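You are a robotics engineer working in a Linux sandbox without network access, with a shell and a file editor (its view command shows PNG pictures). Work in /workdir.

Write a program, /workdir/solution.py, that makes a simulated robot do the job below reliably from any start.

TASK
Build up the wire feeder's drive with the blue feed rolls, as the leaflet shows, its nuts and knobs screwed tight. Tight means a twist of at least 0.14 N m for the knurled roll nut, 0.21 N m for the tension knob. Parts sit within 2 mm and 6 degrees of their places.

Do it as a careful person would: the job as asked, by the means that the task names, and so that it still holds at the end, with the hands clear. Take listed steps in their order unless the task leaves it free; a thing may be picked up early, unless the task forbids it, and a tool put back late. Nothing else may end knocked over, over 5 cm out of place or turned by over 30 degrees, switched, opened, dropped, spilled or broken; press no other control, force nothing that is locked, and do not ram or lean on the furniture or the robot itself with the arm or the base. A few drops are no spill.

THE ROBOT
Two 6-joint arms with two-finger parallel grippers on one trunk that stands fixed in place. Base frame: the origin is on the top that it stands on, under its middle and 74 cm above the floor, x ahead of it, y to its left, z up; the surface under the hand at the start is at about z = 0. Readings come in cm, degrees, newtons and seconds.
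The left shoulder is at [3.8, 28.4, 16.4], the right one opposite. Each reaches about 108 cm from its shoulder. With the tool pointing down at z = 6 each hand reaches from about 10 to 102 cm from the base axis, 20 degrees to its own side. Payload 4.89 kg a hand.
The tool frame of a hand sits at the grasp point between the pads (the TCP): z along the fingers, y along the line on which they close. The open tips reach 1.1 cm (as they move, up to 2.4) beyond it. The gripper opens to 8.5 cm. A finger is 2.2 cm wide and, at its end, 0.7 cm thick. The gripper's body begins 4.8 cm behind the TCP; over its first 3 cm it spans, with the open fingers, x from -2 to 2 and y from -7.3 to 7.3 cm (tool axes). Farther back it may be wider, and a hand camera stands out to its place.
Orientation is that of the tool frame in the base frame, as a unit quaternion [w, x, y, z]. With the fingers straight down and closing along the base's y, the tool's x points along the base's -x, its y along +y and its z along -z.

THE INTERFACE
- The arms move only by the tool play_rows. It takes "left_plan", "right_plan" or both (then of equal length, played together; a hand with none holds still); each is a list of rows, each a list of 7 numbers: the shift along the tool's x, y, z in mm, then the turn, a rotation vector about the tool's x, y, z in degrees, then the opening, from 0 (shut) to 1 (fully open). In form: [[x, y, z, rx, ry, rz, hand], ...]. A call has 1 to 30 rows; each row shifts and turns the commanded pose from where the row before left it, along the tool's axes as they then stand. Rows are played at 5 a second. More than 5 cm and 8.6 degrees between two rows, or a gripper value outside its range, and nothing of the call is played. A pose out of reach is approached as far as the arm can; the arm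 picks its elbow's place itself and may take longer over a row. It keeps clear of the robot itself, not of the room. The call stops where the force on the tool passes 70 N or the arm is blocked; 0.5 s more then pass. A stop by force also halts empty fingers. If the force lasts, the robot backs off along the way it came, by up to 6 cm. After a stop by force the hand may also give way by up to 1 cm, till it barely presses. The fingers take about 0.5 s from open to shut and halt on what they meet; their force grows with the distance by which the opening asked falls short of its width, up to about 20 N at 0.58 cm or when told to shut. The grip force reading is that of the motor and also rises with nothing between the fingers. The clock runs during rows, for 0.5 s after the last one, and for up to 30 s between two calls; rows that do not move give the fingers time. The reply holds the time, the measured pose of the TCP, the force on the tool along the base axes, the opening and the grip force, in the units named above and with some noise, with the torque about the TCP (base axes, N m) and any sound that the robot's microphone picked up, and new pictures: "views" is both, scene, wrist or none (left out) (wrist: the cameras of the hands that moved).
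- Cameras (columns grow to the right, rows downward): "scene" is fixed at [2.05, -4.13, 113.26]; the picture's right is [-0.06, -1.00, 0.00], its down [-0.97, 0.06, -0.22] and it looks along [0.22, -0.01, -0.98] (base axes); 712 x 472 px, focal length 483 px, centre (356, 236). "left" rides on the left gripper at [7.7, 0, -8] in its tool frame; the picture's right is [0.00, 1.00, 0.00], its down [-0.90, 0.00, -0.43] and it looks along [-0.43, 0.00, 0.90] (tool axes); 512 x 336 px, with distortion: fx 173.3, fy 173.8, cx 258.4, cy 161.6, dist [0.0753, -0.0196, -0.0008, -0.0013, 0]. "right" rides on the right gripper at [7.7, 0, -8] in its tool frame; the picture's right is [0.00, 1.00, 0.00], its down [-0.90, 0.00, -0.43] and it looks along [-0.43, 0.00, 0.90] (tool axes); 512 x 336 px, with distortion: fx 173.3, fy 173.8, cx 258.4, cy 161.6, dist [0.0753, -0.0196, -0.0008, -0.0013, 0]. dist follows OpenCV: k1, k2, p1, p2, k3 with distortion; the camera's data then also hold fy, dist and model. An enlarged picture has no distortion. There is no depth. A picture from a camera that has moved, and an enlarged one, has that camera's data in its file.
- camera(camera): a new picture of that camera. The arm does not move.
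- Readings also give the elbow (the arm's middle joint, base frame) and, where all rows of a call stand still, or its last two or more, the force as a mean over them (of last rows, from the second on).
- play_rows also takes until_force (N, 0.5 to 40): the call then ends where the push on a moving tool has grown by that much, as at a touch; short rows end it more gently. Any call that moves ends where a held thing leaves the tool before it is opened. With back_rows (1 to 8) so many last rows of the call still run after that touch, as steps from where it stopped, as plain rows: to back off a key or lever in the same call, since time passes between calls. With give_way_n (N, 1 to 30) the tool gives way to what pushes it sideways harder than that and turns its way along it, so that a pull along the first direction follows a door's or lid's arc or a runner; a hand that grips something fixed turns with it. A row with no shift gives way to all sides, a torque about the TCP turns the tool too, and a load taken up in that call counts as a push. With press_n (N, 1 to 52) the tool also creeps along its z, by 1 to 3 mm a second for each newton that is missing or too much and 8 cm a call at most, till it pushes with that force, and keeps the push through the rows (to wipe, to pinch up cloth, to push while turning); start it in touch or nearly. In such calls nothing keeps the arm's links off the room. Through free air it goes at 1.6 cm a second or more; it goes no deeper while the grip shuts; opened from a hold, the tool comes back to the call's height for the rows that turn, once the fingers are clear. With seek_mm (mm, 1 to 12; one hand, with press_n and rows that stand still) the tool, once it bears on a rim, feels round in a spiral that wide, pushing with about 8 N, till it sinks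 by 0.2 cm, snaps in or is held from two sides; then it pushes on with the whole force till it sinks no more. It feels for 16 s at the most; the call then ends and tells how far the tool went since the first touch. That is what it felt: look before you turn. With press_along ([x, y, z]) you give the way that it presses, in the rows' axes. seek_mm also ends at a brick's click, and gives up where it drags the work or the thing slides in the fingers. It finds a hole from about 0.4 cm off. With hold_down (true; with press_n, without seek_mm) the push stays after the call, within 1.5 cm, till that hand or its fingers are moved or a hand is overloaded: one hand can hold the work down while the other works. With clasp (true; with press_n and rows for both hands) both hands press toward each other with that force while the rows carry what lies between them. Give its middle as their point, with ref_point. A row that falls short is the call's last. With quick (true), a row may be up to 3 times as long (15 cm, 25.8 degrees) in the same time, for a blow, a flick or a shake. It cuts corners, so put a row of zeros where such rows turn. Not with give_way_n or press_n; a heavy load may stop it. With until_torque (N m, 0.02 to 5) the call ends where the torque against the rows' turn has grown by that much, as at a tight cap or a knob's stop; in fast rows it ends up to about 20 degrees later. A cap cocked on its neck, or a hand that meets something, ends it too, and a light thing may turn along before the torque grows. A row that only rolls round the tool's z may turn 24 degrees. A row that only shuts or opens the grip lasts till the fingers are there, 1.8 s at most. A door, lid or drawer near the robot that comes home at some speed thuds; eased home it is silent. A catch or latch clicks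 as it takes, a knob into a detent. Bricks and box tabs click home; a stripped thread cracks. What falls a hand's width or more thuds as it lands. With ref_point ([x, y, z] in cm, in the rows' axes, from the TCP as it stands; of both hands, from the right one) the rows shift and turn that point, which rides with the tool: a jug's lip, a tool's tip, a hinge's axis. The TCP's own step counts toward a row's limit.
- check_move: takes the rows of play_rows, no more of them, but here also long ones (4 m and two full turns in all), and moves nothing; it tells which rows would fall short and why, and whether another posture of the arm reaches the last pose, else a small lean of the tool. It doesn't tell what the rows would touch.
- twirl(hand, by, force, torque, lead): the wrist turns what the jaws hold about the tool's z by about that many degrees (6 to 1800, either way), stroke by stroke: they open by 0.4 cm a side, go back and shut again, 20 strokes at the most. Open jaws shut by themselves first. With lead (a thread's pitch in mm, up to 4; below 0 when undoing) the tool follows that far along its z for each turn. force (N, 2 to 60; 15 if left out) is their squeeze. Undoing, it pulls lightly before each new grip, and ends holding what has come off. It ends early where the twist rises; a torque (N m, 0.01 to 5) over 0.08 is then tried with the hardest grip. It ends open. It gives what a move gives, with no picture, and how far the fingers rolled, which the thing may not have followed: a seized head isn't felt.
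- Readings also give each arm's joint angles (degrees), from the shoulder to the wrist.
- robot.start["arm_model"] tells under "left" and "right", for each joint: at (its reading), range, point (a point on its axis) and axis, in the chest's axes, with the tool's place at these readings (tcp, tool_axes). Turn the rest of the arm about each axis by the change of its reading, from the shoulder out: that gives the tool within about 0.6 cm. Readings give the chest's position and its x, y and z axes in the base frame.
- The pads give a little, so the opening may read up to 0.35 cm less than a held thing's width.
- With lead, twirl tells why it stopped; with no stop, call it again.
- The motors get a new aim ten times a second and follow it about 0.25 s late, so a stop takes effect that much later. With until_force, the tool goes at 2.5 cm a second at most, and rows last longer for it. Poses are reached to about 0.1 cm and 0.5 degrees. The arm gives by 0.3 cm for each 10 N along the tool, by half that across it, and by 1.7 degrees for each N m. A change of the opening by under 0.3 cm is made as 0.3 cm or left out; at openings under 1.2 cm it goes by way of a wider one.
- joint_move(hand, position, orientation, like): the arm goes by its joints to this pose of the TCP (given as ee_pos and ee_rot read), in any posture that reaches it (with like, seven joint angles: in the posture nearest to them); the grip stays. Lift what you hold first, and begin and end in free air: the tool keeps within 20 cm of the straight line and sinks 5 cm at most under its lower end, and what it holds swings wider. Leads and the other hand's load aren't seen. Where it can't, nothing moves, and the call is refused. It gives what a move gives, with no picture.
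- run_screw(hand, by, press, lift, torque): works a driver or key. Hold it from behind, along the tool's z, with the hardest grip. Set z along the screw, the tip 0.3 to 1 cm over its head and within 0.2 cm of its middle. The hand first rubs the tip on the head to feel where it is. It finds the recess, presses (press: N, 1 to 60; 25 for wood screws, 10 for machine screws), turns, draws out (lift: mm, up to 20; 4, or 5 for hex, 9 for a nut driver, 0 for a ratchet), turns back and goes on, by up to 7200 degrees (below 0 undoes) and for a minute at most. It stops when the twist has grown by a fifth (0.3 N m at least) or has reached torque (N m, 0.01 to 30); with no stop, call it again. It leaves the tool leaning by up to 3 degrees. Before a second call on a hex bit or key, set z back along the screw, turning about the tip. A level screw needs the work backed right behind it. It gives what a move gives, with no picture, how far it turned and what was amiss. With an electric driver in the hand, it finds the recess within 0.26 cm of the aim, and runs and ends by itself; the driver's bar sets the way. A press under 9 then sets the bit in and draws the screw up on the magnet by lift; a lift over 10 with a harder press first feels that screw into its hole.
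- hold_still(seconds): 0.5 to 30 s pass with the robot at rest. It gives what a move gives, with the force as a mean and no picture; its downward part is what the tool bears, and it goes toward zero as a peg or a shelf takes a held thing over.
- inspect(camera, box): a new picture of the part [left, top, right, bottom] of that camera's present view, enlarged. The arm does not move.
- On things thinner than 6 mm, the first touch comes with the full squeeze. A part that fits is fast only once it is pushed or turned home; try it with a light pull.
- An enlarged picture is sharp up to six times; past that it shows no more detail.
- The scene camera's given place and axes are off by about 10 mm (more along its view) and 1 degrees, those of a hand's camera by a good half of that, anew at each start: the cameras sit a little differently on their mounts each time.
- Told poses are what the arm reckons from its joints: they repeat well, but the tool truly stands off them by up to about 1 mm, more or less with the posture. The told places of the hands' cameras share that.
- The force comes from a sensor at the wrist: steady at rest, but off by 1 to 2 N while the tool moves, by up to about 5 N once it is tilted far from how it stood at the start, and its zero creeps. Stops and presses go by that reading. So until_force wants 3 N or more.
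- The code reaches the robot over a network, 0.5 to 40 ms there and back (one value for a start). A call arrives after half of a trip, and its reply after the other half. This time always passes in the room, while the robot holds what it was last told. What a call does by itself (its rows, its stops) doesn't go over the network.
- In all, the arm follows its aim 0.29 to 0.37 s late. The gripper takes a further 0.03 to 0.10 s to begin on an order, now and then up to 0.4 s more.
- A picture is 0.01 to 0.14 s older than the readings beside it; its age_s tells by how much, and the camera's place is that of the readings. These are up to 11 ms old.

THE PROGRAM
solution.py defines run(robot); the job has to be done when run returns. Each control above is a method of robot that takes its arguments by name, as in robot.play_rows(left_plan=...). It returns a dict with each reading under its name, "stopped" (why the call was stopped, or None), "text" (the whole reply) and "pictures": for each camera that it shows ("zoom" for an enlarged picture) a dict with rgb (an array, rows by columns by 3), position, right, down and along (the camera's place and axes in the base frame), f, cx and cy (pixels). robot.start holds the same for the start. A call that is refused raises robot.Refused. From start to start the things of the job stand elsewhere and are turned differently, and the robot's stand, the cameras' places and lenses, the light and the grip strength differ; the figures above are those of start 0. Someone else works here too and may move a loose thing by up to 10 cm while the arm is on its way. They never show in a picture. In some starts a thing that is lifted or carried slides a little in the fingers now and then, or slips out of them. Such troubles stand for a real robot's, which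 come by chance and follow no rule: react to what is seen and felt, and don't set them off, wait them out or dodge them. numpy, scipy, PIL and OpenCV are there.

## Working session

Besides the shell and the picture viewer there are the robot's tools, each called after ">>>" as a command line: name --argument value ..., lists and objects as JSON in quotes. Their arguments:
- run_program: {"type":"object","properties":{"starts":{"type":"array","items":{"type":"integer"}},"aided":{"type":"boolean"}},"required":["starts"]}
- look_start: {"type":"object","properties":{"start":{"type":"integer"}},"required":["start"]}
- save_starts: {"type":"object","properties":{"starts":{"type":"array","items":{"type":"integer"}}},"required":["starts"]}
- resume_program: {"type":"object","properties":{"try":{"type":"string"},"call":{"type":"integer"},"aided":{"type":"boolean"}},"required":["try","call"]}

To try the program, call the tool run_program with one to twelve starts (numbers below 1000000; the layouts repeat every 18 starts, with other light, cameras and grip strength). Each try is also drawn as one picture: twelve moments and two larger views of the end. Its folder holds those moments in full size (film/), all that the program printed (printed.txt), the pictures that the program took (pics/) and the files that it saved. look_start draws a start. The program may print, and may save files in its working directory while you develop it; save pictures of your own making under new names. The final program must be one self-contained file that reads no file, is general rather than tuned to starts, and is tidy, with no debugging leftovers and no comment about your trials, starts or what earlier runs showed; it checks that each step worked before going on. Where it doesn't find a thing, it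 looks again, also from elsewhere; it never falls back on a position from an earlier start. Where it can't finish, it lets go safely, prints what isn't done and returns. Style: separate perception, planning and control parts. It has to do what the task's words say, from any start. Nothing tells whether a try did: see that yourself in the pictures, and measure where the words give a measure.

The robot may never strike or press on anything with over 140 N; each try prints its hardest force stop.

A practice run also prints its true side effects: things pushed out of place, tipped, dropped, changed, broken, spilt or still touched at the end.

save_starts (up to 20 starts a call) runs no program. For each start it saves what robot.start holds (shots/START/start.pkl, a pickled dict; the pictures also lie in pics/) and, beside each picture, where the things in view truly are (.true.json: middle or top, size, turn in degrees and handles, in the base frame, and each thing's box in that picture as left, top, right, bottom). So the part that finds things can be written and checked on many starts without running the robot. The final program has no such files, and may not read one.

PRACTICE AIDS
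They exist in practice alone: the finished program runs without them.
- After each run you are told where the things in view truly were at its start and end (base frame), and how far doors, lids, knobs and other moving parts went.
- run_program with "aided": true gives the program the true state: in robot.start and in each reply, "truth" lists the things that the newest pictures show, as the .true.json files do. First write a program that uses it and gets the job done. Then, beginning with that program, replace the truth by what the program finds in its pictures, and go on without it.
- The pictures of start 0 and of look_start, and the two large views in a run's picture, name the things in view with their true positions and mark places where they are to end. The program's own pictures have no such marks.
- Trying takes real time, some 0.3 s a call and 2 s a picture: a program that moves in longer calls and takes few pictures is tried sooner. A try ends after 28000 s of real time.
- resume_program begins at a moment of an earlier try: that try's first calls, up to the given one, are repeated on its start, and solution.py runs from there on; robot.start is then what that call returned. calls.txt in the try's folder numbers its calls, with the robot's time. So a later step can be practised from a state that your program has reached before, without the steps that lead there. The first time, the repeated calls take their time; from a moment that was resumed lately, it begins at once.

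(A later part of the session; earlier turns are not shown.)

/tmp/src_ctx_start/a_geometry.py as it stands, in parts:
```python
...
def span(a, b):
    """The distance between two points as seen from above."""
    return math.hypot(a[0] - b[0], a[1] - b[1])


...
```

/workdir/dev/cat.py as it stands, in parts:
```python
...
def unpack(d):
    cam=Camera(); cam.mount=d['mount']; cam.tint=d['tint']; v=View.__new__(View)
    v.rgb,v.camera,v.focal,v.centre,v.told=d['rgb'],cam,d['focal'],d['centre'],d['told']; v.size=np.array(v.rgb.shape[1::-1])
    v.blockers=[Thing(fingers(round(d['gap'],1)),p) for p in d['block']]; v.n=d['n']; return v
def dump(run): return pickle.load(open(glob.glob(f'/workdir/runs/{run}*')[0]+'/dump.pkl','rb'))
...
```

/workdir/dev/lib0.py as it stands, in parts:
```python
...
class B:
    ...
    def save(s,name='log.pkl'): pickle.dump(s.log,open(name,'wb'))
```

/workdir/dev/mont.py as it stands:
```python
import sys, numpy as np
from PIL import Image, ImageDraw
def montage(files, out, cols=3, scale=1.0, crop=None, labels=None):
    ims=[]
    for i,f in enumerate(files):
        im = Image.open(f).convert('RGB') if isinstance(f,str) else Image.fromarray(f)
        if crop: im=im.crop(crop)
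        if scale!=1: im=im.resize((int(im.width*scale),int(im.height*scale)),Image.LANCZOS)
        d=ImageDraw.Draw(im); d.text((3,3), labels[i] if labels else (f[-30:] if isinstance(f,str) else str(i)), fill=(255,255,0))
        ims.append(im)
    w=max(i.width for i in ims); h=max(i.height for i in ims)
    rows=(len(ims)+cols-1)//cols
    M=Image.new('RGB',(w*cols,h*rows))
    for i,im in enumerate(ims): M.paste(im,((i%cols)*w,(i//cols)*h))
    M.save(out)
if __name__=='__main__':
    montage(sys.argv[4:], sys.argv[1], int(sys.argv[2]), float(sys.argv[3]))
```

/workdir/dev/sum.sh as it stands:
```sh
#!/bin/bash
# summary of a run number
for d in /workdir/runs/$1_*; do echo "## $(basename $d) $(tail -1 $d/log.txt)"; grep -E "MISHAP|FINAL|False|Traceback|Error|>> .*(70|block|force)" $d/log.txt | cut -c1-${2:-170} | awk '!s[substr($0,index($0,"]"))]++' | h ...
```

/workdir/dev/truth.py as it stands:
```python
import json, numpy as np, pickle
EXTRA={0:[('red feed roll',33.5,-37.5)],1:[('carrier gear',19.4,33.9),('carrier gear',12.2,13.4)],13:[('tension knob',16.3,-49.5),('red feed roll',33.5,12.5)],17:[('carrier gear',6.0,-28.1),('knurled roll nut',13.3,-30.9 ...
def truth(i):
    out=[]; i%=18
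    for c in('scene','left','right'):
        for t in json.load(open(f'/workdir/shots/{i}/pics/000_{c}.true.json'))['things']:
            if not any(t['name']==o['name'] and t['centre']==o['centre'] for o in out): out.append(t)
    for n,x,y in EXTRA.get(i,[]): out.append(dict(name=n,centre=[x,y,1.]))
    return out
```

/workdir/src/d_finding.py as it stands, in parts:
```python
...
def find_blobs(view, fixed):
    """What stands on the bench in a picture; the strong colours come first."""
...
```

>>> run_program --starts '[108,109,110,111,112,113,114,115,116]' --aided true

```text
start 108: the program ran to its end; ended at 1268 s after 911 calls; force stops 0; side effects: none; picture: runs/038_start108/film.png
truly, at the start (base frame, cm): drive pinion middle [44.5, 15.1, 1.2], turned 15.0 degrees; brass wire guide middle [30.9, -32.5, 2.0], turned -113.0 degrees; carrier gear middle [20.3, 5.6, 1.3], turned 46.0 degrees; blue feed roll middle [52.0, 28.6, 0.7], turned 106.0 degrees; pressure arm middle [34.1, 29.8, 1.5], turned 11.0 degrees; carrier gear middle [43.7, -28.6, 1.3], turned 80.0 degrees; blue feed roll middle [29.6, -49.6, 0.7], turned -42.0 degrees; pressure arm middle [45.6, -12.0, 1.5], turned -73.0 degrees; knurled roll nut middle [25.3, 19.9, 0.9], turned -39.0 degrees; tension knob middle [16.1, 23.3, 1.3], turned 2.0 degrees; knurled roll nut middle [18.8, -4.6, 0.9], turned -111.0 degrees; tension knob middle [15.1, -18.9, 1.3], turned -85.0 degrees; feeder leaflet middle [62.2, -9.2, 13.3], turned -91.0 degrees; red feed roll middle [33.5, 17.5, 0.7], turned -90.0 degrees; red feed roll middle [33.5, -37.5, 0.7], turned -90.0 degrees
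truly, at the end (base frame, cm): drive pinion middle [26.6, -10.0, 6.2], turned 31.0 degrees; brass wire guide middle [31.0, -10.0, 7.0], turned -90.0 degrees; carrier gear middle [29.0, -6.6, 6.3], turned 49.0 degrees; blue feed roll middle [29.0, -6.5, 6.9], turned 101.0 degrees; pressure arm middle [33.8, -13.4, 6.5], turned -89.0 degrees; carrier gear middle [29.0, -13.4, 6.3], turned 85.0 degrees; blue feed roll middle [29.1, -13.4, 6.9], turned -45.0 degrees; pressure arm middle [33.8, -6.6, 6.5], turned -91.0 degrees; knurled roll nut middle [29.0, -13.4, 8.6], turned -32.0 degrees; tension knob middle [35.5, -4.4, 9.2], turned -15.0 degrees; knurled roll nut middle [29.0, -6.6, 8.6], turned -93.0 degrees; tension knob middle [35.5, -15.6, 9.2], turned -43.0 degrees; red feed roll middle [33.5, 17.5, 0.7], turned -90.0 degrees
drive pinion: the drive pinion is no longer where it was
The drive is built up.

start 109: the program ran to its end; ended at 1392 s after 1021 calls; force stops 0; side effects: none; picture: runs/038_start109/film.png
truly, at the start (base frame, cm): drive pinion middle [37.0, 44.5, 1.2], turned 77.0 degrees; brass wire guide middle [23.0, -16.6, 2.0], turned 103.0 degrees; carrier gear middle [19.4, 33.9, 1.3], turned 18.0 degrees; blue feed roll middle [41.4, 23.1, 0.7], turned -77.0 degrees; pressure arm middle [43.2, -3.5, 1.5], turned -34.0 degrees; carrier gear middle [12.2, 13.4, 1.3], turned -163.0 degrees; pressure arm middle [32.7, -25.0, 1.5], turned -96.0 degrees; knurled roll nut middle [20.8, 45.8, 0.9], turned 164.0 degrees; tension knob middle [44.0, 46.3, 1.3], turned 77.0 degrees; knurled roll nut middle [56.8, -12.8, 0.9], turned -73.0 degrees; tension knob middle [50.3, -30.7, 1.3], turned -103.0 degrees; feeder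 leaflet middle [61.5, 17.2, 13.3], turned -89.0 degrees; red feed roll middle [33.5, -17.5, 0.7], turned -90.0 degrees
truly, at the end (base frame, cm): drive pinion middle [26.5, 10.0, 6.2], turned 82.0 degrees; brass wire guide middle [31.0, 10.0, 7.0], turned 90.0 degrees; carrier gear middle [29.0, 6.6, 6.3], turned 31.0 degrees; blue feed roll middle [29.1, 13.4, 6.9], turned -79.0 degrees; pressure arm middle [33.8, 13.4, 6.5], turned -90.0 degrees; carrier gear middle [29.0, 13.4, 6.3], turned -153.0 degrees; blue feed roll middle [29.1, 6.6, 6.9], turned 79.0 degrees; pressure arm middle [33.8, 6.5, 6.5], turned -90.0 degrees; knurled roll nut middle [29.0, 6.6, 8.6], turned -177.0 degrees; tension knob middle [35.5, 15.6, 9.2], turned 49.0 degrees; knurled roll nut middle [29.0, 13.4, 8.6], turned -13.0 degrees; tension knob middle [35.5, 4.4, 9.2], turned -73.0 degrees; red feed roll middle [33.5, -17.5, 0.7], turned -90.0 degrees
brass wire guide: it has slid in the fingers
brass wire guide: it has slid in the fingers
blue feed roll: the blue feed roll left the fingers
blue feed roll: the blue feed roll left the fingers
The drive is built up.

start 110: the program ran to its end; ended at 1433 s after 1040 calls; force stops 0; side effects: none; picture: runs/038_start110/film.png
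truly, at the start (base frame, cm): drive pinion middle [18.5, -10.7, 1.2], turned -44.0 degrees; brass wire guide middle [32.8, -19.4, 2.0], turned 86.0 degrees; carrier gear middle [42.1, 2.0, 1.3], turned 12.0 degrees; blue feed roll middle [34.6, 19.9, 0.7], turned 105.0 degrees; pressure arm middle [29.6, 43.9, 1.5], turned 141.0 degrees; carrier gear middle [48.8, -38.2, 1.3], turned 21.0 degrees; blue feed roll middle [12.6, -22.9, 0.7], turned -7.0 degrees; pressure arm middle [42.3, -18.5, 1.5], turned 130.0 degrees; knurled roll nut middle [20.8, 18.2, 0.9], turned -24.0 degrees; tension knob middle [58.9, 21.4, 1.3], turned 11.0 degrees; knurled roll nut middle [7.8, -15.8, 0.9], turned -26.0 degrees; tension knob middle [41.5, -35.0, 1.3], turned 88.0 degrees; feeder leaflet middle [59.8, -5.5, 13.3], turned -84.0 degrees; red feed roll middle [33.5, -27.5, 0.7], turned -90.0 degrees; red feed roll middle [33.5, 27.5, 0.7], turned -90.0 degrees
truly, at the end (base frame, cm): drive pinion middle [26.5, 0.0, 6.2], turned -30.0 degrees; brass wire guide middle [31.0, 0.0, 7.0], turned 90.0 degrees; carrier gear middle [29.0, 3.4, 6.3], turned 20.0 degrees; blue feed roll middle [29.0, 3.4, 6.9], turned 119.0 degrees; pressure arm middle [33.8, -3.4, 6.5], turned -90.0 degrees; carrier gear middle [29.0, -3.4, 6.3], turned 10.0 degrees; blue feed roll middle [29.0, -3.4, 6.9], turned -11.0 degrees; pressure arm middle [33.8, 3.4, 6.5], turned -89.0 degrees; knurled roll nut middle [29.0, 3.4, 8.6], turned -14.0 degrees; tension knob middle [35.5, -5.6, 9.2], turned -36.0 degrees; knurled roll nut middle [29.0, -3.4, 8.6], turned -22.0 degrees; tension knob middle [35.5, 5.6, 9.2], turned 115.0 degrees; red feed roll middle [33.5, 27.5, 0.7], turned -90.0 degrees
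carrier gear: the carrier gear left the fingers
carrier gear: the carrier gear left the fingers
pressure arm: it has slid in the fingers
The drive is built up.

start 111: the program ran to its end; ended at 1253 s after 894 calls; force stops 0; side effects: none; picture: runs/038_start111/film.png
truly, at the start (base frame, cm): drive pinion middle [45.2, -12.5, 1.2], turned 127.0 degrees; brass wire guide middle [16.3, -7.4, 2.0], turned 140.0 degrees; carrier gear middle [17.4, 7.0, 1.3], turned -51.0 degrees; blue feed roll middle [18.7, 21.0, 0.7], turned -177.0 degrees; pressure arm middle [55.6, 19.5, 1.5], turned 89.0 degrees; carrier gear middle [19.8, -41.5, 1.3], turned 57.0 degrees; blue feed roll middle [17.7, -21.0, 0.7], turned 54.0 degrees; pressure arm middle [39.5, -27.2, 1.5], turned -106.0 degrees; knurled roll nut middle [32.8, 34.6, 0.9], turned -133.0 degrees; tension knob middle [32.9, 3.8, 1.3], turned 24.0 degrees; knurled roll nut middle [44.5, -35.6, 0.9], turned 128.0 degrees; tension knob middle [42.3, -45.9, 1.3], turned 173.0 degrees; feeder leaflet middle [60.4, -13.7, 13.3], turned -93.0 degrees; red feed roll middle [33.5, 17.5, 0.7], turned -90.0 degrees; red feed roll middle [33.5, -37.5, 0.7], turned -90.0 degrees
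truly, at the end (base frame, cm): drive pinion middle [26.5, -10.0, 6.2], turned 150.0 degrees; brass wire guide middle [31.0, -10.0, 7.0], turned 90.0 degrees; carrier gear middle [29.0, -6.6, 6.3], turned -56.0 degrees; blue feed roll middle [28.9, -6.6, 6.9], turned -180.0 degrees; pressure arm middle [33.8, -13.4, 6.5], turned -90.0 degrees; carrier gear middle [29.0, -13.4, 6.3], turned 85.0 degrees; blue feed roll middle [29.0, -13.4, 6.9], turned 60.0 degrees; pressure arm middle [33.7, -6.6, 6.5], turned -90.0 degrees; knurled roll nut middle [29.0, -6.6, 8.6], turned -130.0 degrees; tension knob middle [35.5, -4.4, 9.2], turned 103.0 degrees; knurled roll nut middle [29.0, -13.4, 8.6], turned 176.0 degrees; tension knob middle [35.5, -15.6, 9.2], turned -150.0 degrees; red feed roll middle [33.5, -37.5, 0.7], turned -90.0 degrees; feeder leaflet middle [60.4, -13.7, 13.3], turned -93.0 degrees
The drive is built up.

start 112: the program ran to its end; ended at 1377 s after 1009 calls; force stops 0; side effects: none; picture: runs/038_start112/film.png
truly, at the start (base frame, cm): drive pinion middle [23.9, 30.4, 1.2], turned -48.0 degrees; brass wire guide middle [45.8, -34.4, 2.0], turned -147.0 degrees; carrier gear middle [35.5, 5.0, 1.3], turned -164.0 degrees; blue feed roll middle [10.2, 18.4, 0.7], turned 96.0 degrees; pressure arm middle [36.4, 24.6, 1.5], turned 164.0 degrees; carrier gear middle [39.9, -27.7, 1.3], turned -9.0 degrees; blue feed roll middle [58.5, -24.6, 0.7], turned 80.0 degrees; pressure arm middle [56.9, -33.5, 1.5], turned 14.0 degrees; knurled roll nut middle [7.9, 7.2, 0.9], turned 114.0 degrees; tension knob middle [34.9, -13.5, 1.3], turned -110.0 degrees; knurled roll nut middle [35.4, -40.4, 0.9], turned -68.0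 degrees; tension knob middle [26.3, -48.2, 1.3], turned -131.0 degrees; feeder leaflet middle [54.0, 2.4, 13.3], turned -96.0 degrees; red feed roll middle [28.5, 17.5, 0.7], turned -90.0 degrees; red feed roll middle [28.5, -37.5, 0.7], turned -90.0 degrees
truly, at the end (base frame, cm): drive pinion middle [21.6, -10.0, 6.2], turned -30.0 degrees; brass wire guide middle [26.0, -10.0, 7.0], turned -90.0 degrees; carrier gear middle [24.0, -6.6, 6.3], turned -160.0 degrees; blue feed roll middle [24.0, -6.6, 6.9], turned 100.0 degrees; pressure arm middle [28.8, -13.4, 6.5], turned -90.0 degrees; carrier gear middle [24.0, -13.4, 6.3], turned -4.0 degrees; blue feed roll middle [24.0, -13.4, 6.9], turned 78.0 degrees; pressure arm middle [28.8, -6.6, 6.5], turned -90.0 degrees; knurled roll nut middle [24.0, -13.4, 8.6], turned 126.0 degrees; tension knob middle [30.5, -4.4, 9.2], turned -138.0 degrees; knurled roll nut middle [24.0, -6.6, 8.6], turned 14.0 degrees; tension knob middle [30.5, -15.6, 9.2], turned -95.0 degrees; red feed roll middle [28.5, -37.5, 0.7], turned -90.0 degrees
drive pinion: the drive pinion is no longer where it was
drive pinion: it has slid in the fingers
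carrier gear: the carrier gear left the fingers
pressure arm: it has slid in the fingers
The drive is built up.

start 113: the program ran to its end; ended at 1308 s after 938 calls; force stops 0; side effects: none; picture: runs/038_start113/film.png
truly, at the start (base frame, cm): drive pinion middle [23.3, 13.9, 1.2], turned -115.0 degrees; brass wire guide middle [25.7, -37.6, 2.0], turned -113.0 degrees; carrier gear middle [37.8, 6.4, 1.3], turned -135.0 degrees; blue feed roll middle [36.8, 17.3, 0.7], turned 176.0 degrees; pressure arm middle [11.4, 0.9, 1.5], turned 51.0 degrees; carrier gear middle [11.3, -20.2, 1.3], turned 84.0 degrees; blue feed roll middle [28.8, -21.7, 0.7], turned -174.0 degrees; pressure arm middle [36.2, -46.4, 1.5], turned 97.0 degrees; knurled roll nut middle [35.6, 22.7, 0.9], turned 180.0 degrees; tension knob middle [49.7, 23.1, 1.3], turned -83.0 degrees; knurled roll nut middle [7.1, -6.8, 0.9], turned 134.0 degrees; tension knob middle [22.1, -48.9, 1.3], turned 18.0 degrees; feeder leaflet middle [54.7, -11.5, 13.3], turned -86.0 degrees; red feed roll middle [28.5, 22.5, 0.7], turned -90.0 degrees
truly, at the end (base frame, cm): drive pinion middle [21.6, -5.0, 6.2], turned -90.0 degrees; brass wire guide middle [26.0, -5.0, 7.0], turned -90.0 degrees; carrier gear middle [24.0, -1.6, 6.3], turned -131.0 degrees; blue feed roll middle [24.0, -1.7, 6.9], turned 165.0 degrees; pressure arm middle [28.7, -1.6, 6.5], turned -90.0 degrees; carrier gear middle [24.0, -8.4, 6.3], turned 86.0 degrees; blue feed roll middle [24.0, -8.5, 6.9], turned -169.0 degrees; pressure arm middle [28.7, -8.4, 6.5], turned -90.0 degrees; knurled roll nut middle [24.0, -1.6, 8.6], turned -158.0 degrees; tension knob middle [30.5, 0.6,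 9.2], turned -99.0 degrees; knurled roll nut middle [24.0, -8.4, 8.6], turned 149.0 degrees; tension knob middle [30.5, -10.6, 9.2], turned 97.0 degrees; red feed roll middle [28.5, -32.5, 0.7], turned -90.0 degrees; feeder leaflet middle [54.7, -11.5, 13.3], turned -86.0 degrees
knurled roll nut: the fingers did not close on the knurled roll nut
The drive is built up.

start 114: the program ran to its end; ended at 1249 s after 888 calls; force stops 0; side effects: none; picture: runs/038_start114/film.png
truly, at the start (base frame, cm): drive pinion middle [15.9, -14.8, 1.2], turned -44.0 degrees; brass wire guide middle [24.5, -23.7, 2.0], turned -157.0 degrees; carrier gear middle [10.3, -6.2, 1.3], turned 138.0 degrees; blue feed roll middle [35.4, 34.9, 0.7], turned -77.0 degrees; pressure arm middle [33.6, 9.5, 1.5], turned 107.0 degrees; carrier gear middle [35.6, -45.4, 1.3], turned 125.0 degrees; blue feed roll middle [7.2, -24.9, 0.7], turned -153.0 degrees; pressure arm middle [52.7, -47.9, 1.5], turned 77.0 degrees; knurled roll nut middle [44.8, 24.1, 0.9], turned -59.0 degrees; tension knob middle [14.9, 4.9, 1.3], turned 129.0 degrees; knurled roll nut middle [16.8, -20.8, 0.9], turned 5.0 degrees; tension knob middle [25.1, -30.2, 1.3], turned -160.0 degrees; feeder leaflet middle [57.9, -4.3, 13.3], turned -88.0 degrees; red feed roll middle [33.5, -37.5, 0.7], turned -90.0 degrees; red feed roll middle [33.5, 17.5, 0.7], turned -90.0 degrees
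truly, at the end (base frame, cm): drive pinion middle [26.6, -10.0, 6.2], turned -29.0 degrees; brass wire guide middle [31.0, -10.0, 7.0], turned -90.0 degrees; carrier gear middle [29.0, -13.4, 6.3], turned 145.0 degrees; blue feed roll middle [29.0, -13.4, 6.9], turned -78.0 degrees; pressure arm middle [33.8, -6.6, 6.5], turned -90.0 degrees; carrier gear middle [29.0, -6.6, 6.3], turned 124.0 degrees; blue feed roll middle [29.1, -6.6, 6.9], turned -156.0 degrees; pressure arm middle [33.8, -13.4, 6.5], turned -90.0 degrees; knurled roll nut middle [29.0, -13.4, 8.6], turned -45.0 degrees; tension knob middle [35.5, -4.4, 9.2], turned 133.0 degrees; knurled roll nut middle [29.0, -6.6, 8.6], turned 37.0 degrees; tension knob middle [35.5, -15.6, 9.2], turned -164.0 degrees; red feed roll middle [33.5, 17.5, 0.7], turned -90.0 degrees
The drive is built up.

start 115: the program ran to its end; ended at 1591 s after 1001 calls; force stops 0; side effects: none; picture: runs/038_start115/film.png
truly, at the start (base frame, cm): drive pinion middle [6.4, 9.9, 1.2], turned -139.0 degrees; brass wire guide middle [22.2, 24.5, 2.0], turned -96.0 degrees; carrier gear middle [11.1, -2.6, 1.3], turned -35.0 degrees; blue feed roll middle [39.9, 25.3, 0.7], turned 4.0 degrees; pressure arm middle [37.6, 5.3, 1.5], turned -134.0 degrees; carrier gear middle [36.8, -12.1, 1.3], turned -90.0 degrees; blue feed roll middle [34.2, -30.7, 0.7], turned 167.0 degrees; pressure arm middle [6.5, -15.6, 1.5], turned 83.0 degrees; knurled roll nut middle [2.7, 22.2, 0.9], turned 42.0 degrees; tension knob middle [36.0, 43.1, 1.3], turned 143.0 degrees; knurled roll nut middle [20.1, -12.4, 0.9], turned -114.0 degrees; tension knob middle [13.1, -22.4, 1.3], turned -88.0 degrees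; feeder leaflet middle [54.6, -1.2, 13.3], turned -88.0 degrees; red feed roll middle [28.5, 32.5, 0.7], turned -90.0 degrees
truly, at the end (base frame, cm): drive pinion middle [21.5, 5.0, 6.2], turned -151.0 degrees; brass wire guide middle [26.0, 5.0, 7.0], turned -90.0 degrees; carrier gear middle [24.0, 1.6, 6.3], turned -49.0 degrees; blue feed roll middle [23.9, 8.5, 6.9], turned 16.0 degrees; pressure arm middle [28.8, 8.4, 6.5], turned -90.0 degrees; carrier gear middle [24.0, 8.4, 6.3], turned -101.0 degrees; blue feed roll middle [24.0, 1.6, 6.9], turned 169.0 degrees; pressure arm middle [28.7, 1.6, 6.5], turned -90.0 degrees; knurled roll nut middle [24.0, 1.6, 8.6], turned 51.0 degrees; tension knob middle [30.5, 10.6, 9.2], turned 144.0 degrees; knurled roll nut middle [24.0, 8.4, 8.6], turned -93.0 degrees; tension knob middle [30.5, -0.6, 9.2], turned -53.0 degrees; red feed roll middle [28.5, 32.5, 0.7], turned -90.0 degrees
The drive is built up.

start 116: the program ran to its end; ended at 1287 s after 955 calls; force stops 0; side effects: none; picture: runs/038_start116/film.png
truly, at the start (base frame, cm): drive pinion middle [7.8, 29.5, 1.2], turned -142.0 degrees; brass wire guide middle [30.0, 15.7, 2.0], turned 169.0 degrees; carrier gear middle [39.9, 2.7, 1.3], turned 34.0 degrees; blue feed roll middle [17.1, 24.1, 0.7], turned -79.0 degrees; pressure arm middle [38.7, 14.2, 1.5], turned -116.0 degrees; carrier gear middle [31.0, -40.6, 1.3], turned -176.0 degrees; blue feed roll middle [9.4, -4.3, 0.7], turned -57.0 degrees; pressure arm middle [35.8, -20.7, 1.5], turned 115.0 degrees; knurled roll nut middle [33.5, 35.5, 0.9], turned -51.0 degrees; tension knob middle [34.6, 46.8, 1.3], turned -130.0 degrees; knurled roll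 nut middle [20.4, -16.4, 0.9], turned 148.0 degrees; tension knob middle [20.7, -23.1, 1.3], turned 33.0 degrees; feeder leaflet middle [55.7, 1.5, 13.3], turned -93.0 degrees; red feed roll middle [28.5, 27.5, 0.7], turned -90.0 degrees
truly, at the end (base frame, cm): drive pinion middle [21.5, 0.0, 6.2], turned -150.0 degrees; brass wire guide middle [26.0, 0.0, 7.0], turned 90.0 degrees; carrier gear middle [24.0, 3.4, 6.3], turned 35.0 degrees; blue feed roll middle [24.1, 3.4, 6.9], turned -80.0 degrees; pressure arm middle [28.8, 3.4, 6.5], turned -90.0 degrees; carrier gear middle [24.0, -3.4, 6.3], turned 176.0 degrees; blue feed roll middle [24.1, -3.4, 6.9], turned -56.0 degrees; pressure arm middle [28.8, -3.4, 6.5], turned -90.0 degrees; knurled roll nut middle [24.0, -3.4, 8.6], turned -47.0 degrees; tension knob middle [30.5, 5.6, 9.2], turned -152.0 degrees; knurled roll nut middle [24.0, 3.4, 8.6], turned 177.0 degrees; tension knob middle [30.5, -5.6, 9.2], turned 19.0 degrees; red feed roll middle [28.5, 27.5, 0.7], turned -90.0 degrees
drive pinion: the drive pinion left the fingers
drive pinion: it has slid in the fingers
carrier gear: it has slid in the fingers
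The drive is built up.
```

```bash
cd /workdir; dev/sum.sh 038 200 8; grep -E "shaft|confirm|home|thread|tighten" runs/038_start109/log.txt | cut -c1-200 | head -30
```

```text
## 038_start108 [c910 t1268 cpu46] END
[c133 t140 cpu13] MISHAP Mishap the drive pinion is no longer where it was [44.61 15.2   7.53] gap 3.28
[c910 t1268 cpu46] FINAL bad 0 | pinion 1, r gear 4, r gear -5,  guide, d roll, d roll, ll nut, ll nut, re arm, re arm, n knob, n knob
## 038_start109 [c1020 t1392 cpu57] END
[c267 t283 cpu22] MISHAP Mishap it has slid in the fingers [31.03  9.9  11.51] gap 1.21
[c302 t318 cpu28] MISHAP Mishap it has slid in the fingers [31.16  9.95 11.41] gap 1.21
[c370 t381 cpu35] MISHAP Dropped the blue feed roll left the fingers [41.53 23.02  4.02] gap 0.0
[c444 t460 cpu38] MISHAP Dropped the blue feed roll left the fingers [ 14.2  -25.11   4.09] gap 0.0
[c1020 t1392 cpu57] FINAL bad 1 | pinion BAD d[-0.16  0.1 ] dz0.0 t0 y-8, r gear -3, r gear 1,  guide, d roll, d roll, ll nut, ll nut, re arm, re arm, n knob, n knob
## 038_start110 [c1039 t1433 cpu101] END
[c181 t182 cpu16] MISHAP Dropped the carrier gear left the fingers [42.1   2.01 10.93] gap 0.0
[c268 t279 cpu29] MISHAP Dropped the carrier gear left the fingers [ 44.53 -30.71   8.51] gap 0.0
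[c649 t807 cpu48] MISHAP Mishap it has slid in the fingers [35.43  6.27 13.04] gap 2.0
[c1039 t1433 cpu101] FINAL bad 0 | pinion 0, r gear 5, r gear -5,  guide, d roll, d roll, ll nut, ll nut, re arm, re arm, n knob, n knob
## 038_start111 [c893 t1253 cpu54] END
[c893 t1253 cpu54] FINAL bad 0 | pinion -0, r gear 4, r gear -5,  guide, d roll, d roll, ll nut, ll nut, re arm, re arm, n knob, n knob
## 038_start112 [c1008 t1377 cpu97] END
[c140 t157 cpu14] MISHAP Mishap the drive pinion is no longer where it was [23.85 30.3   7.44] gap 3.33
[c163 t175 cpu15] MISHAP Mishap it has slid in the fingers [ 21.69 -10.07  12.02] gap 1.87
[c233 t247 cpu27] MISHAP Dropped the carrier gear left the fingers [35.47  4.98  8.55] gap 0.0
[c700 t880 cpu67] MISHAP Mishap it has slid in the fingers [30.41 -9.44 13.13] gap 2.0
[c1008 t1377 cpu97] FINAL bad 0 | pinion -0, r gear 5, r gear -4,  guide, d roll, d roll, ll nut, ll nut, re arm, re arm, n knob, n knob
## 038_start113 [c937 t1308 cpu63] END
[c361 t358 cpu24] MISHAP Mishap the fingers did not close on the knurled roll nut [35.57 22.63  2.66] gap 3.89
[c937 t1308 cpu63] FINAL bad 0 | pinion 0, r gear 4, r gear -4,  guide, d roll, d roll, ll nut, ll nut, re arm, re arm, n knob, n knob
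## 038_start114 [c887 t1249 cpu45] END
[c244 t263 cpu23]   >> stopped in row 12 (right hand): the force on the tool changed by as much as was asked; the commanded pose now lies on the row's li head pan, tilt: [-5.2, 64.7]
[c277 t306 cpu34]   >> stopped in row 20 (right hand): the force on the tool changed by as much as was asked; the commanded pose now lies on the row's li head pan, tilt: [-5.2, 64.7]
[c437 t476 cpu38]   >> stopped in row 6 (left hand): the force on the tool changed by as much as was asked; the commanded pose now lies on the row's line head pan, tilt: [-5.2, 64.7]
[c529 t643 cpu40]   >> stopped in row 7 (left hand): the force on the tool changed by as much as was asked; the commanded pose now lies on the row's line head pan, tilt: [-5.2, 64.7]
[c612 t792 cpu41]   >> stopped in row 5 (left hand): the force on the tool changed by as much as was asked; the commanded pose now lies on the row's line head pan, tilt: [-5.2, 64.7]
[c664 t861 cpu43]   >> stopped in row 5 (right hand): the force on the tool changed by as much as was asked; the commanded pose now lies on the row's lin head pan, tilt: [-5.2, 64.7]
[c887 t1249 cpu45] FINAL bad 0 | pinion 1, r gear 4, r gear -5,  guide, d roll, d roll, ll nut, ll nut, re arm, re arm, n knob, n knob
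## 038_start115 [c1000 t1591 cpu351] END
[c1000 t1591 cpu351] FINAL bad 0 | pinion -1, r gear 4, r gear -4,  guide, d roll, d roll, ll nut, ll nut, re arm, re arm, n knob, n knob
## 038_start116 [c954 t1287 cpu69] END
[c139 t147 cpu16] MISHAP Dropped the drive pinion left the fingers [19.48 26.92  8.4 ] gap 0.0
[c174 t203 cpu26] MISHAP Mishap it has slid in the fingers [21.76 -0.1  12.19] gap 1.87
[c177 t208 cpu27] MISHAP Dropped the drive pinion left the fingers [24.04 20.08  5.47] gap 0.0
[c294 t336 cpu40] MISHAP Mishap it has slid in the fingers [24.08 -3.43 13.18] gap 2.11
[c954 t1287 cpu69] FINAL bad 0 | pinion -0, r gear 5, r gear -4,  guide, d roll, d roll, ll nut, ll nut, re arm, re arm, n knob, n knob
[c38 t37 cpu3] shaft 0.0
[c142 t151 cpu13]   home True [-0.01  0.02 -0.01] F [-1.8, 2.5, 8.7]
[c157 t161 cpu13]   confirm 0.81 [ 0.03 -0.05  0.06] drive pinion at [26.65  9.94  6.24] tilt 0 yaw -29.9 | true d[ 0.05 -0.06  0.04] tilt 0 yaw 90.0
[c178 t186 cpu14]   home True [-0.01 -0.03  0.01] F [-5.8, 3.6, 12.1]
[c193 t197 cpu15]   confirm 0.80 [ 0.08 -0.01 -0.08] carrier gear at [29.17 13.38  6.23] tilt 0 yaw -114.1 | true d[ 0.17 -0.02 -0.07] tilt 0 yaw -160.0
[c234 t252 cpu20]   home True [-0.02 -0.01  0.01] F [-2.0, -3.1, 10.5]
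[c249 t264 cpu21]   confirm 0.74 [0.01 0.02 0.14] carrier gear at [29.12  6.52  6.45] tilt 0 yaw 130.2 | true d[ 0.12 -0.08  0.15] tilt 0 yaw 25.0
[c341 t358 cpu33]   home True [-0.05  0.03 -0.06] F [-3.4, -2.9, 9.4]
[c356 t368 cpu34]   confirm 0.66 [ 0.02 -0.   -0.01] brass wire guide at [31.14  9.9   6.99] tilt 0 yaw 90.2 | true d[ 0.14 -0.1  -0.01] tilt 0 yaw 90.0
[c402 t412 cpu37]   home True [-0.05  0.05  0.06] F [-2.0, -2.6, 9.4]
[c417 t422 cpu38]   confirm 0.85 [ 0.09 -0.02  0.03] blue feed roll at [29.21 13.28  6.93] tilt 0 yaw -1.2 | true d[ 0.11 -0.12  0.03] tilt 0 yaw -79.0
[c476 t494 cpu41]   home True [ 0.01 -0.03 -0.01] F [-2.7, 0.9, 10.7]
[c491 t505 cpu41]   confirm 0.67 [0.08 0.03 0.06] blue feed roll at [29.15  6.63  6.96] tilt 0 yaw -0.8 | true d[0.05 0.03 0.06] tilt 0 yaw 79.0
[c532 t571 cpu44]   thread True [-0.11  0.12 -0.16] F [-4.2, 6.9, -3.2]
[c576 t683 cpu44]   tighten 0.21 zero -0.01 roll 96
[c591 t696 cpu44]   confirm 0.75 [ 0.   -0.01  0.02] knurled roll nut at [29.13 13.29  8.58] tilt 0 yaw 7.5 | true d[ 0.13 -0.11 -0.02] tilt 0 yaw -13.0
[c663 t793 cpu51]   thread True [-0.04 -0.01 -0.14] F [-0.1, -1.1, -3.3]
[c708 t909 cpu51]   tighten 0.20 zero -0.01 roll 95
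[c723 t918 cpu51]   confirm 0.73 [ 0.01 -0.01 -0.01] knurled roll nut at [29.08  6.59  8.56] tilt 0 yaw 7.2 | true d[ 0.08 -0.01 -0.04] tilt 0 yaw -177.0
[c745 t942 cpu52]   home True [-0.01 -0.    0.  ] F [-2.5, 0.9, 7.8]
[c760 t952 cpu53]   confirm 0.69 [ 0.04  0.05 -0.01] pressure arm at [33.91 13.43  6.49] tilt 0 yaw -89.9 | true d[ 0.11  0.03 -0.01] tilt 0 yaw -90.0
[c782 t979 cpu54]   home True [-0.   -0.07  0.01] F [-2.0, 1.5, 8.2]
[c797 t990 cpu54]   confirm 0.68 [ 0.04 -0.05 -0.03] pressure arm at [33.9   6.51  6.47] tilt 0 yaw -89.6 | true d[ 0.1   0.01 -0.03] tilt 0 yaw -90.0
[c823 t1028 cpu55]   thread True [-0.06 -0.   -0.19] F [-3.5, 0.7, -2.2]
[c875 t1143 cpu55]   tighten 0.07 zero -0.02 roll -148
[c895 t1182 cpu55]   tighten 0.29 zero -0.01 roll 70
[c910 t1192 cpu55]   confirm 0.66 [ 0.02  0.01 -0.03] tension knob at [35.61 15.6   9.2 ] tilt 0 yaw 49.4 | true d[ 0.11 -0.    0.  ] tilt 0 yaw 49.0
[c950 t1255 cpu56]   thread True [-0.04  0.15 -0.08] F [-0.6, 8.9, -3.6]
[c1002 t1376 cpu56]   tighten 0.38 zero 0.01 roll 63
[c1017 t1387 cpu56]   confirm 0.63 [ 0.01 -0.01  0.04] tension knob at [35.62  4.28  9.27] tilt 0 yaw 46.4 | true d[ 0.12 -0.12  0.07] tilt 0 yaw -73.0
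```

```bash
cd /workdir && grep -h tighten runs/03[5-8]_*/log.txt runs/02[57]*/log.txt | awk '{print $5}' | sort -n | uniq -c | tr '\n' ';'; echo; ls runs/038_start109/pics | head -8; grep -vE " rec " runs/038_start113/log.txt | awk '/c3[3-9][0-9] /' | cut -c1-200; echo; grep -vE " rec " runs/038_start115/log.txt | grep -E "resolve|take|STEP|use|rec" | cut -c1-170
```

```text
      1 0.02;      1 0.05;      2 0.06;      2 0.07;      1 0.09;     12 0.20;     23 0.21;     13 0.22;      7 0.23;      4 0.24;      2 0.25;      9 0.29;      8 0.30;      5 0.31;      3 0.32;      7 0.33;      3 0.34;      3 0.35;      3 0.36;      1 0.37;      4 0.38;      5 0.39;      1 0.40;      1 0.41;      1 0.42;      1 0.46;      1 0.49;      2 0.50;      1 0.54;
000_left.json
000_left.png
000_right.json
000_right.png
000_scene.json
000_scene.png
010_zoom.json
010_zoom.png
[c330 t326 cpu23]   slide 0.000 blue feed roll at [24.03 -8.36 10.19] tilt 0 yaw -0.1 | true d[ 0.03  0.04 -0.01] tilt 0 yaw -170.0
[c333 t328 cpu23]       ['until_force'] [24.0, -8.49, 8.73] [-0.5, 0.6, 2.6] [0.0, 0.0, 0.01] 3.89
[c334 t332 cpu23]       ['press_n'] [24.01, -8.49, 8.73] [-1.5, 2.9, 10.2] [0.03, 0.11, 0.0] 3.89
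[c334 t333 cpu23]   home True [ 0.01 -0.04 -0.02] F [-1.5, 2.9, 10.2]
[c349 t344 cpu23]   confirm 0.83 [ 0.   -0.08  0.03] blue feed roll at [23.99 -8.5   6.93] tilt 0 yaw -0.1 | true d[-0.01  0.    0.03] tilt 0 yaw -169.0
[c349 t344 cpu23] === STEP knurled roll nut
[c353 t347 cpu24] take knurled roll nut at [35.57 22.62  0.83] tilt 0 yaw -0.3 | true d[-0.03 -0.08 -0.07] tilt 0 yaw 180.0 lean 0 site 0 cost 0
[c361 t358 cpu24] MISHAP Mishap the fingers did not close on the knurled roll nut [35.57 22.63  2.66] gap 3.89
[c371 t362 cpu25] take knurled roll nut at [36.49 28.99  0.83] tilt 0 yaw 0.3 | true d[-0.01 -0.01 -0.07] tilt 0 yaw -176.0 lean 0 site 0 cost 0
[c380 t370 cpu25]   held gap 2.59 F 40.6 hold-nominal [-0.07 -0.    0.04 -0.08  0.08 -0.  ]
[c384 t376 cpu25]   slide 0.000 knurled roll nut at [24.07 -1.59 10.33] tilt 0 yaw 9.5 | true d[-0.03  0.01 -0.07] tilt 0 yaw -167.0
[c393 t392 cpu25]   thread True [ 0.07  0.09 -0.11] F [3.8, 2.6, 0.3]

[c2 t3 cpu0] use right
[c56 t51 cpu6]   rec- dark [51.7  75.12] 0.18 knurled roll nut ('tension knob', 35.7, 0) px/cm 21
[c60 t57 cpu6]   rec- dark [33.05  9.65] 0.23 knurled roll nut ('pressure arm', 6.3, 0) px/cm 32
[c61 t57 cpu6]   rec- pale [  6.   -15.63] 0.22 drive pinion ('pressure arm', 0.5, 0) px/cm 25
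[c62 t57 cpu7]   rec- dark [6.2  1.91] 0.22 knurled roll nut ('carrier gear', 6.7, 0) px/cm 23
[c65 t57 cpu7]   rec- pale [-13.35 -20.72] 0.05 carrier gear ('pressure arm', 20.5, 0) px/cm 21
[c69 t63 cpu8]   rec- dark [33.34  5.79] 0.05 drive pinion ('pressure arm', 4.3, 0) px/cm 32
[c70 t63 cpu8]   rec- pale [ 66.91 -45.75] 0.01 knurled roll nut ('blue feed roll', 36.0, 0) px/cm 22
[c74 t66 cpu8]   rec- dark [33.25 -2.38] 0.20 knurled roll nut ('pressure arm', 8.8, 0) px/cm 32
[c74 t66 cpu8] use left
[c108 t117 cpu12]   rec- dark [33.04  2.88] 0.17 carrier gear ('pressure arm', 5.2, 0) px/cm 32
[c109 t117 cpu12]   rec- dark [  9.39 -15.49] 0.36 knurled roll nut ('pressure arm', 2.9, 0) px/cm 23
[c110 t117 cpu12]   rec- dark [6.09 0.66] 0.21 knurled roll nut ('carrier gear', 6.0, 0) px/cm 23
[c111 t117 cpu12]   rec- pale [  5.32 -15.48] 0.28 drive pinion ('pressure arm', 1.2, 0) px/cm 22
[c115 t123 cpu13]   rec- dark [33.38  5.46] 0.06 carrier gear ('pressure arm', 4.2, 0) px/cm 30
[c119 t126 cpu13]   rec- dark [33.32  7.39] 0.06 drive pinion ('pressure arm', 4.8, 0) px/cm 31
[c120 t126 cpu13]   rec- dark [58.92 75.56] 0.11 knurled roll nut ('tension knob', 39.7, 0) px/cm 23
[c120 t126 cpu14] === STEP drive pinion
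[c133 t137 cpu14]   rec- dark [4.71 2.71] 0.04 knurled roll nut ('drive pinion', 7.4, 0) px/cm 45
[c134 t137 cpu15] take drive pinion at [6.33 9.94 1.19] tilt 0 yaw 40.6 | true d[-0.07  0.04 -0.01] tilt 0 yaw -139.0 lean 0 site 0 cost 0
[c134 t137 cpu15] take drive pinion at [6.33 9.94 1.19] tilt 0 yaw 40.6 | true d[-0.07  0.04 -0.01] tilt 0 yaw -139.0 lean 0 site 0 cost 0
[c166 t167 cpu16] === STEP carrier gear
[c171 t170 cpu17]   rec- dark [33.4   0.91] 0.03 knurled roll nut ('pressure arm', 6.1, 0) px/cm 45
[c171 t170 cpu18] take carrier gear at [ 36.72 -12.02   1.31] tilt 0 yaw -0.3 | true d[-0.08  0.08  0.01] tilt 0 yaw -90.0 lean 0 site 0 cost 0
[c203 t204 cpu19] === STEP carrier gear
[c207 t207 cpu19]   rec- dark [  7.58 -14.63] 0.21 knurled roll nut ('pressure arm', 1.4, 0) px/cm 45
[c208 t207 cpu22] take carrier gear at [11.03 -2.59  1.31] tilt 0 yaw 10.1 | true d[-0.07  0.01  0.01] tilt 0 yaw -35.0 lean 22 site 0 cost 12
[c233 t238 cpu23]   rec- dark [  9.4 -15.7] 0.28 knurled roll nut ('pressure arm', 2.9, 0) px/cm 40
[c242 t245 cpu31] resolve 0.79 [ 20.9  -18.96   1.31] carrier gear at [ 20.9  -18.98   1.33] tilt 0 yaw -0.2 | true d[-0.1   0.02  0.03] tilt 0 yaw -45.0
[c242 t245 cpu32] take carrier gear at [ 20.9  -18.98   1.33] tilt 0 yaw -0.2 | true d[-0.1   0.02  0.03] tilt 0 yaw -45.0 lean 0 site 0 cost 0
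[c274 t289 cpu33] === STEP brass wire guide
[c274 t289 cpu33] use right
[c293 t316 cpu33] take brass wire guide at [22.12 24.56  2.  ] tilt 0 yaw 83.7 | true d[-0.08  0.06  0.  ] tilt 0 yaw -96.0 lean 0 site 0 cost 0
[c325 t348 cpu34] === STEP blue feed roll
[c330 t352 cpu34]   rec- pale [51.62 20.71] 0.06 carrier gear ('blue feed roll', 12.6, 0) px/cm 46
[c330 t352 cpu35] take blue feed roll at [39.86 25.31  0.7 ] tilt 0 yaw 3.8 | true d[-0.04  0.01  0.  ] tilt 0 yaw 4.0 lean 0 site 0 cost 0
[c362 t384 cpu35] === STEP blue feed roll
[c366 t387 cpu36] take blue feed roll at [ 34.15 -30.6    0.7 ] tilt 0 yaw -2.0 | true d[-0.05  0.1   0.  ] tilt 0 yaw 167.0 lean 0 site 0 cost 0
[c398 t420 cpu36] === STEP knurled roll nut
[c402 t423 cpu37] take knurled roll nut at [ 19.97 -12.38   0.83] tilt 0 yaw -1.3 | true d[-0.13  0.02 -0.07] tilt 0 yaw -114.0 lean 0 site 0 cost 0
[c485 t578 cpu37] === STEP knurled roll nut
[c489 t581 cpu38] take knurled roll nut at [ 2.65 22.23  0.83] tilt 0 yaw 0.5 | true d[-0.05  0.03 -0.07] tilt 0 yaw 42.0 lean 0 site 0 cost 0
[c571 t736 cpu39] === STEP pressure arm
[c576 t740 cpu40]   rec- dark [33.37  5.33] 0.08 knurled roll nut ('pressure arm', 4.2, 0) px/cm 45
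[c576 t740 cpu40] take pressure arm at [37.56  5.34  1.5 ] tilt 0 yaw -134.4 | true d[-0.04  0.04 -0.  ] tilt 0 yaw -134.0 lean 0 site 1 cost 0
[c612 t778 cpu40] === STEP pressure arm
[c616 t780 cpu41]   rec- dark [33.09  5.44] 0.04 drive pinion ('pressure arm', 5.2, 0) px/cm 44
[c620 t782 cpu41]   rec- dark [33.11  5.59] 0.03 knurled roll nut ('pressure arm', 5.1, 0) px/cm 35
[c627 t786 cpu42]   rec- pale [34.06  9.54] 0.01 carrier gear ('pressure arm', 5.4, 0) px/cm 25
[c631 t789 cpu42]   rec- dark [51.75 75.06] 0.20 knurled roll nut ('tension knob', 35.6, 0) px/cm 21
[c635 t795 cpu42]   rec- dark [33.04  9.12] 0.05 drive pinion ('pressure arm', 4.3, 0) px/cm 32
[c636 t795 cpu43]   rec- pale [  6.02 -15.7 ] 0.22 drive pinion ('pressure arm', 0.5, 0) px/cm 25
[c637 t795 cpu43]   rec- dark [6.2  1.67] 0.24 knurled roll nut ('drive pinion', 15.7, 0) px/cm 23
[c638 t795 cpu43]   rec- pale [-13.3  -20.62] 0.05 drive pinion ('pressure arm', 20.4, 0) px/cm 21
[c642 t802 cpu43]   rec- dark [33.32  5.93] 0.00 carrier gear ('pressure arm', 5.2, 0) px/cm 32
[c646 t804 cpu44]   rec- dark [33.31 -2.44] 0.00 drive pinion ('carrier gear', 10.2, 0) px/cm 32
[c646 t804 cpu44] use left
[c658 t826 cpu44]   rec- dark [  9.37 -16.07] 0.28 knurled roll nut ('pressure arm', 2.9, 0) px/cm 33
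[c662 t832 cpu44]   rec- dark [33.1   4.58] 0.13 carrier gear ('pressure arm', 5.8, 0) px/cm 32
[c663 t832 cpu45]   rec- dark [  9.48 -15.55] 0.39 knurled roll nut ('pressure arm', 3.0, 0) px/cm 23
[c664 t832 cpu45]   rec- dark [6.19 0.55] 0.22 knurled roll nut ('pressure arm', 16.2, 0) px/cm 23
[c665 t832 cpu45]   rec- pale [  5.33 -15.45] 0.29 drive pinion ('pressure arm', 1.2, 0) px/cm 22
[c669 t838 cpu46]   rec- dark [33.38  5.14] 0.09 knurled roll nut ('pressure arm', 5.6, 0) px/cm 30
[c673 t841 cpu46]   rec- dark [33.32  7.51] 0.09 knurled roll nut ('pressure arm', 4.6, 0) px/cm 31
[c674 t841 cpu46]   rec- dark [59.29 75.43] 0.13 knurled roll nut ('tension knob', 39.8, 0) px/cm 23
[c683 t851 cpu81] resolve 0.00 [33.1   4.58  1.4 ] pressure arm at [34.67  3.76  3.13] tilt 90 yaw 173.0 | true d[ 5.87 -4.64 -3.37] tilt 0 yaw -90.0
[c692 t887 cpu119] resolve -0.04 [33.31 -2.44  1.4 ] pressure arm at [32.85 -3.61  3.06] tilt 89 yaw 174.1 | true d[  4.05 -12.01  -3.44] tilt 0 yaw -90.0
[c701 t922 cpu156] resolve -0.57 [33.32  7.51  1.4 ] pressure arm at [32.22  5.14  3.13] tilt 91 yaw 0.9 | true d[ 3.42 -3.26 -3.37] tilt 0 yaw -90.0
[c710 t958 cpu201] resolve -0.58 [33.04  9.12  1.4 ] pressure arm at [32.76 10.65  3.27] tilt 115 yaw -73.6 | true d[ 3.96  2.25 -3.23] tilt 0 yaw -90.0
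[c719 t997 cpu249] resolve 0.01 [6.2  1.67 1.4 ] pressure arm at [3.74 2.01 2.72] tilt 90 yaw 144.9 | true d[-2.76 17.61  1.22] tilt 0 yaw 83.0
[c719 t997 cpu249] use right
[c733 t1056 cpu294] resolve 0.21 [  9.48 -15.55   1.4 ] pressure arm at [  7.07 -16.69   1.49] tilt 1 yaw 157.9 | true d[ 0.57 -1.09 -0.01] tilt 0 yaw 83.0
[c733 t1056 cpu294] use left
[c747 t1116 cpu338] resolve 0.01 [ 14.53 -21.15   1.4 ] pressure arm at [ 14.19 -21.4    2.65] tilt 88 yaw -87.2 | true d[ 7.69 -5.8   1.15] tilt 0 yaw 83.0
[c747 t1116 cpu338] use right
[c761 t1174 cpu348] resolve 0.75 [  6.02 -15.7    1.4 ] pressure arm at [  6.4  -15.54   1.48] tilt 1 yaw 82.5 | true d[-0.1   0.06 -0.02] tilt 0 yaw 83.0
[c761 t1174 cpu348] take pressure arm at [  6.4  -15.54   1.48] tilt 1 yaw 82.5 | true d[-0.1   0.06 -0.02] tilt 0 yaw 83.0 lean 1 site 1 cost 0
[c798 t1220 cpu349] === STEP tension knob
[c798 t1220 cpu349] use left
[c816 t1248 cpu349] take tension knob at [35.88 43.12  1.24] tilt 0 yaw 23.5 | true d[-0.12  0.02 -0.06] tilt 0 yaw 143.0 lean 0 site 0 cost 0
[c906 t1417 cpu350] === STEP tension knob
[c910 t1420 cpu351] take tension knob at [ 12.99 -22.43   1.24] tilt 0 yaw 32.4 | true d[-0.11 -0.03 -0.06] tilt 0 yaw -88.0 lean 0 site 0 cost 0
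```

```bash
cd /workdir/dev && cat > t12.py <<'E'
from cat import *
D=dump('038_start115'); R=[d for d in D if d[0]=='rec' and span(d[3],(6.5,-15.6))<4]
ims=[unpack(d[1]).rgb for d in R[:6]]
for d in R[:6]: print(d[2],d[3])
M=np.vstack([np.hstack([cv2.resize(i,(512,336)) for i in ims[:3]]),np.hstack([cv2.resize(i,(512,336)) for i in ims[3:6]])])
Image.fromarray(M).save('/tmp/m.png')
E
python3 t12.py
```

```text
pale [  6.   -15.63   1.4 ]
dark [  9.39 -15.49   1.4 ]
pale [  5.32 -15.48   1.4 ]
dark [  7.58 -14.63   1.4 ]
dark [  9.4 -15.7   1.4]
pale [  6.02 -15.7    1.4 ]
```

View /tmp/m.png

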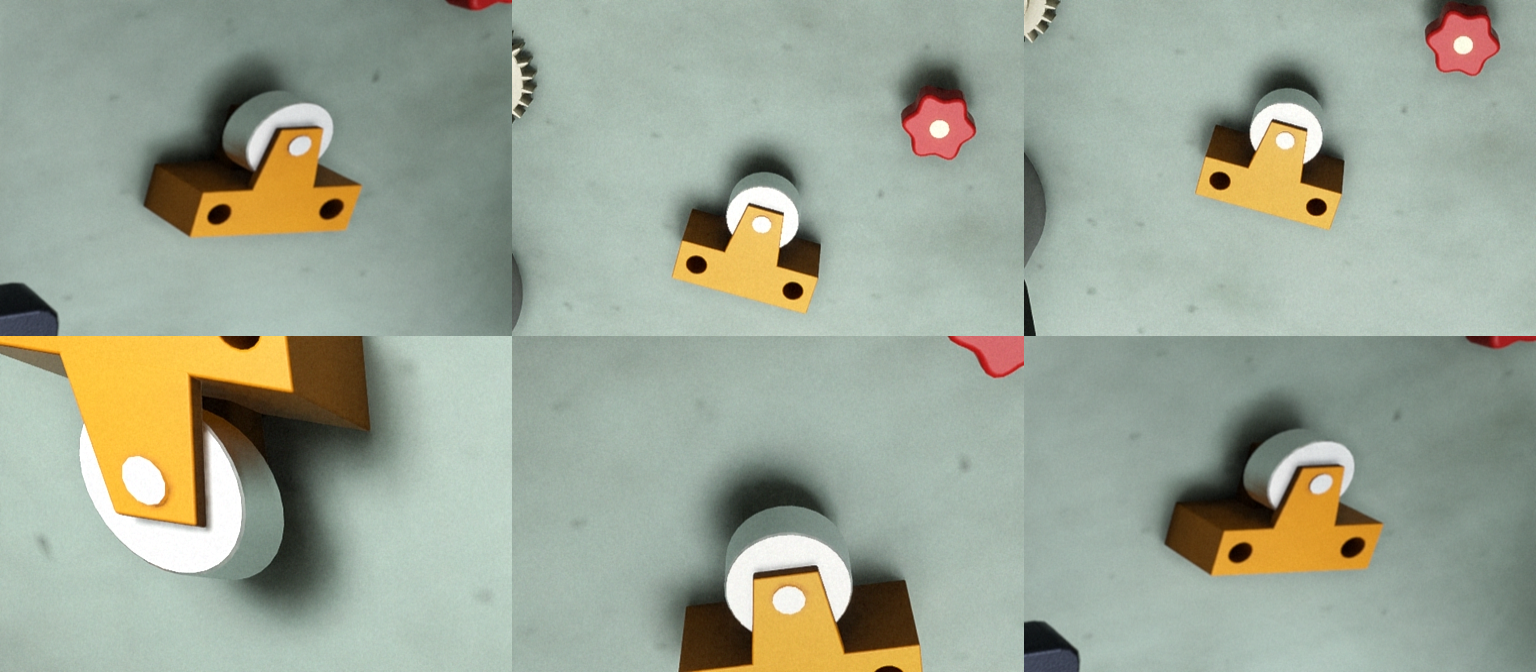

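```bash
cd /workdir/dev && grep -E "MAP|yellow" ../runs/038_start115/log.txt | cut -c1-420; cat > t12.py <<'E'
from cat import *
D=dump('038_start115'); R=[d for d in D if d[0]=='rec' and span(d[3],(6.5,-15.6))<4]
v=unpack(R[0][1]); m=v.colours
print({k:int(x.sum()) for k,x in m.items()}, v.camera.tint)
t=(v.chroma-v.camera.tint); print(t[205,260],t[215,180],v.rgb[205,260])
print(find_blobs(v,[]))
E
python3 t12.py
```

```text
[c42 t46 cpu4]   rec yellow [22.27 25.1 ] 0.84 brass wire guide [0.01 0.02] px/cm 29
[c43 t46 cpu4]   rec yellow [39.05  4.27] 0.71 pressure arm [-0.02  0.  ] px/cm 24
[c120 t126 cpu14] MAP [('brasguid', 22, 25), ('presarm', 38, 5), ('tensknob', 13, -22), ('redroll', 28, 33), ('redroll', 28, -22), ('blueroll', 34, -31), ('blueroll', 40, 25), ('carrgear', 11, -3), ('knurnut', 20, -12), ('carrgear', 37, -12), ('tensknob', 36, 43), ('drivpini', 6, 10), ('knurnut', 3, 22)]
[c292 t316 cpu33]   rec yellow [22.2  24.52] 0.74 brass wire guide [-0.08  0.06] px/cm 37
[c575 t740 cpu40]   rec yellow [38.53  4.22] 0.77 pressure arm [-0.04  0.04] px/cm 37
{'blue': 13, 'red': 416, 'yellow': 15003, 'dark': 6599, 'pale': 3500, 'bench': 144225, 'plain': 10839} [-0.12 -0.07]
[ 0.47 -1.12] [ 0.59 -1.1 ] [223 156  47]
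[Blob(colour='yellow', point=array([  4.63, -15.59,   1.4 ]), kind=None), Blob(colour='pale', point=array([  7.11, -15.14,   1.4 ]), kind=None)]
```

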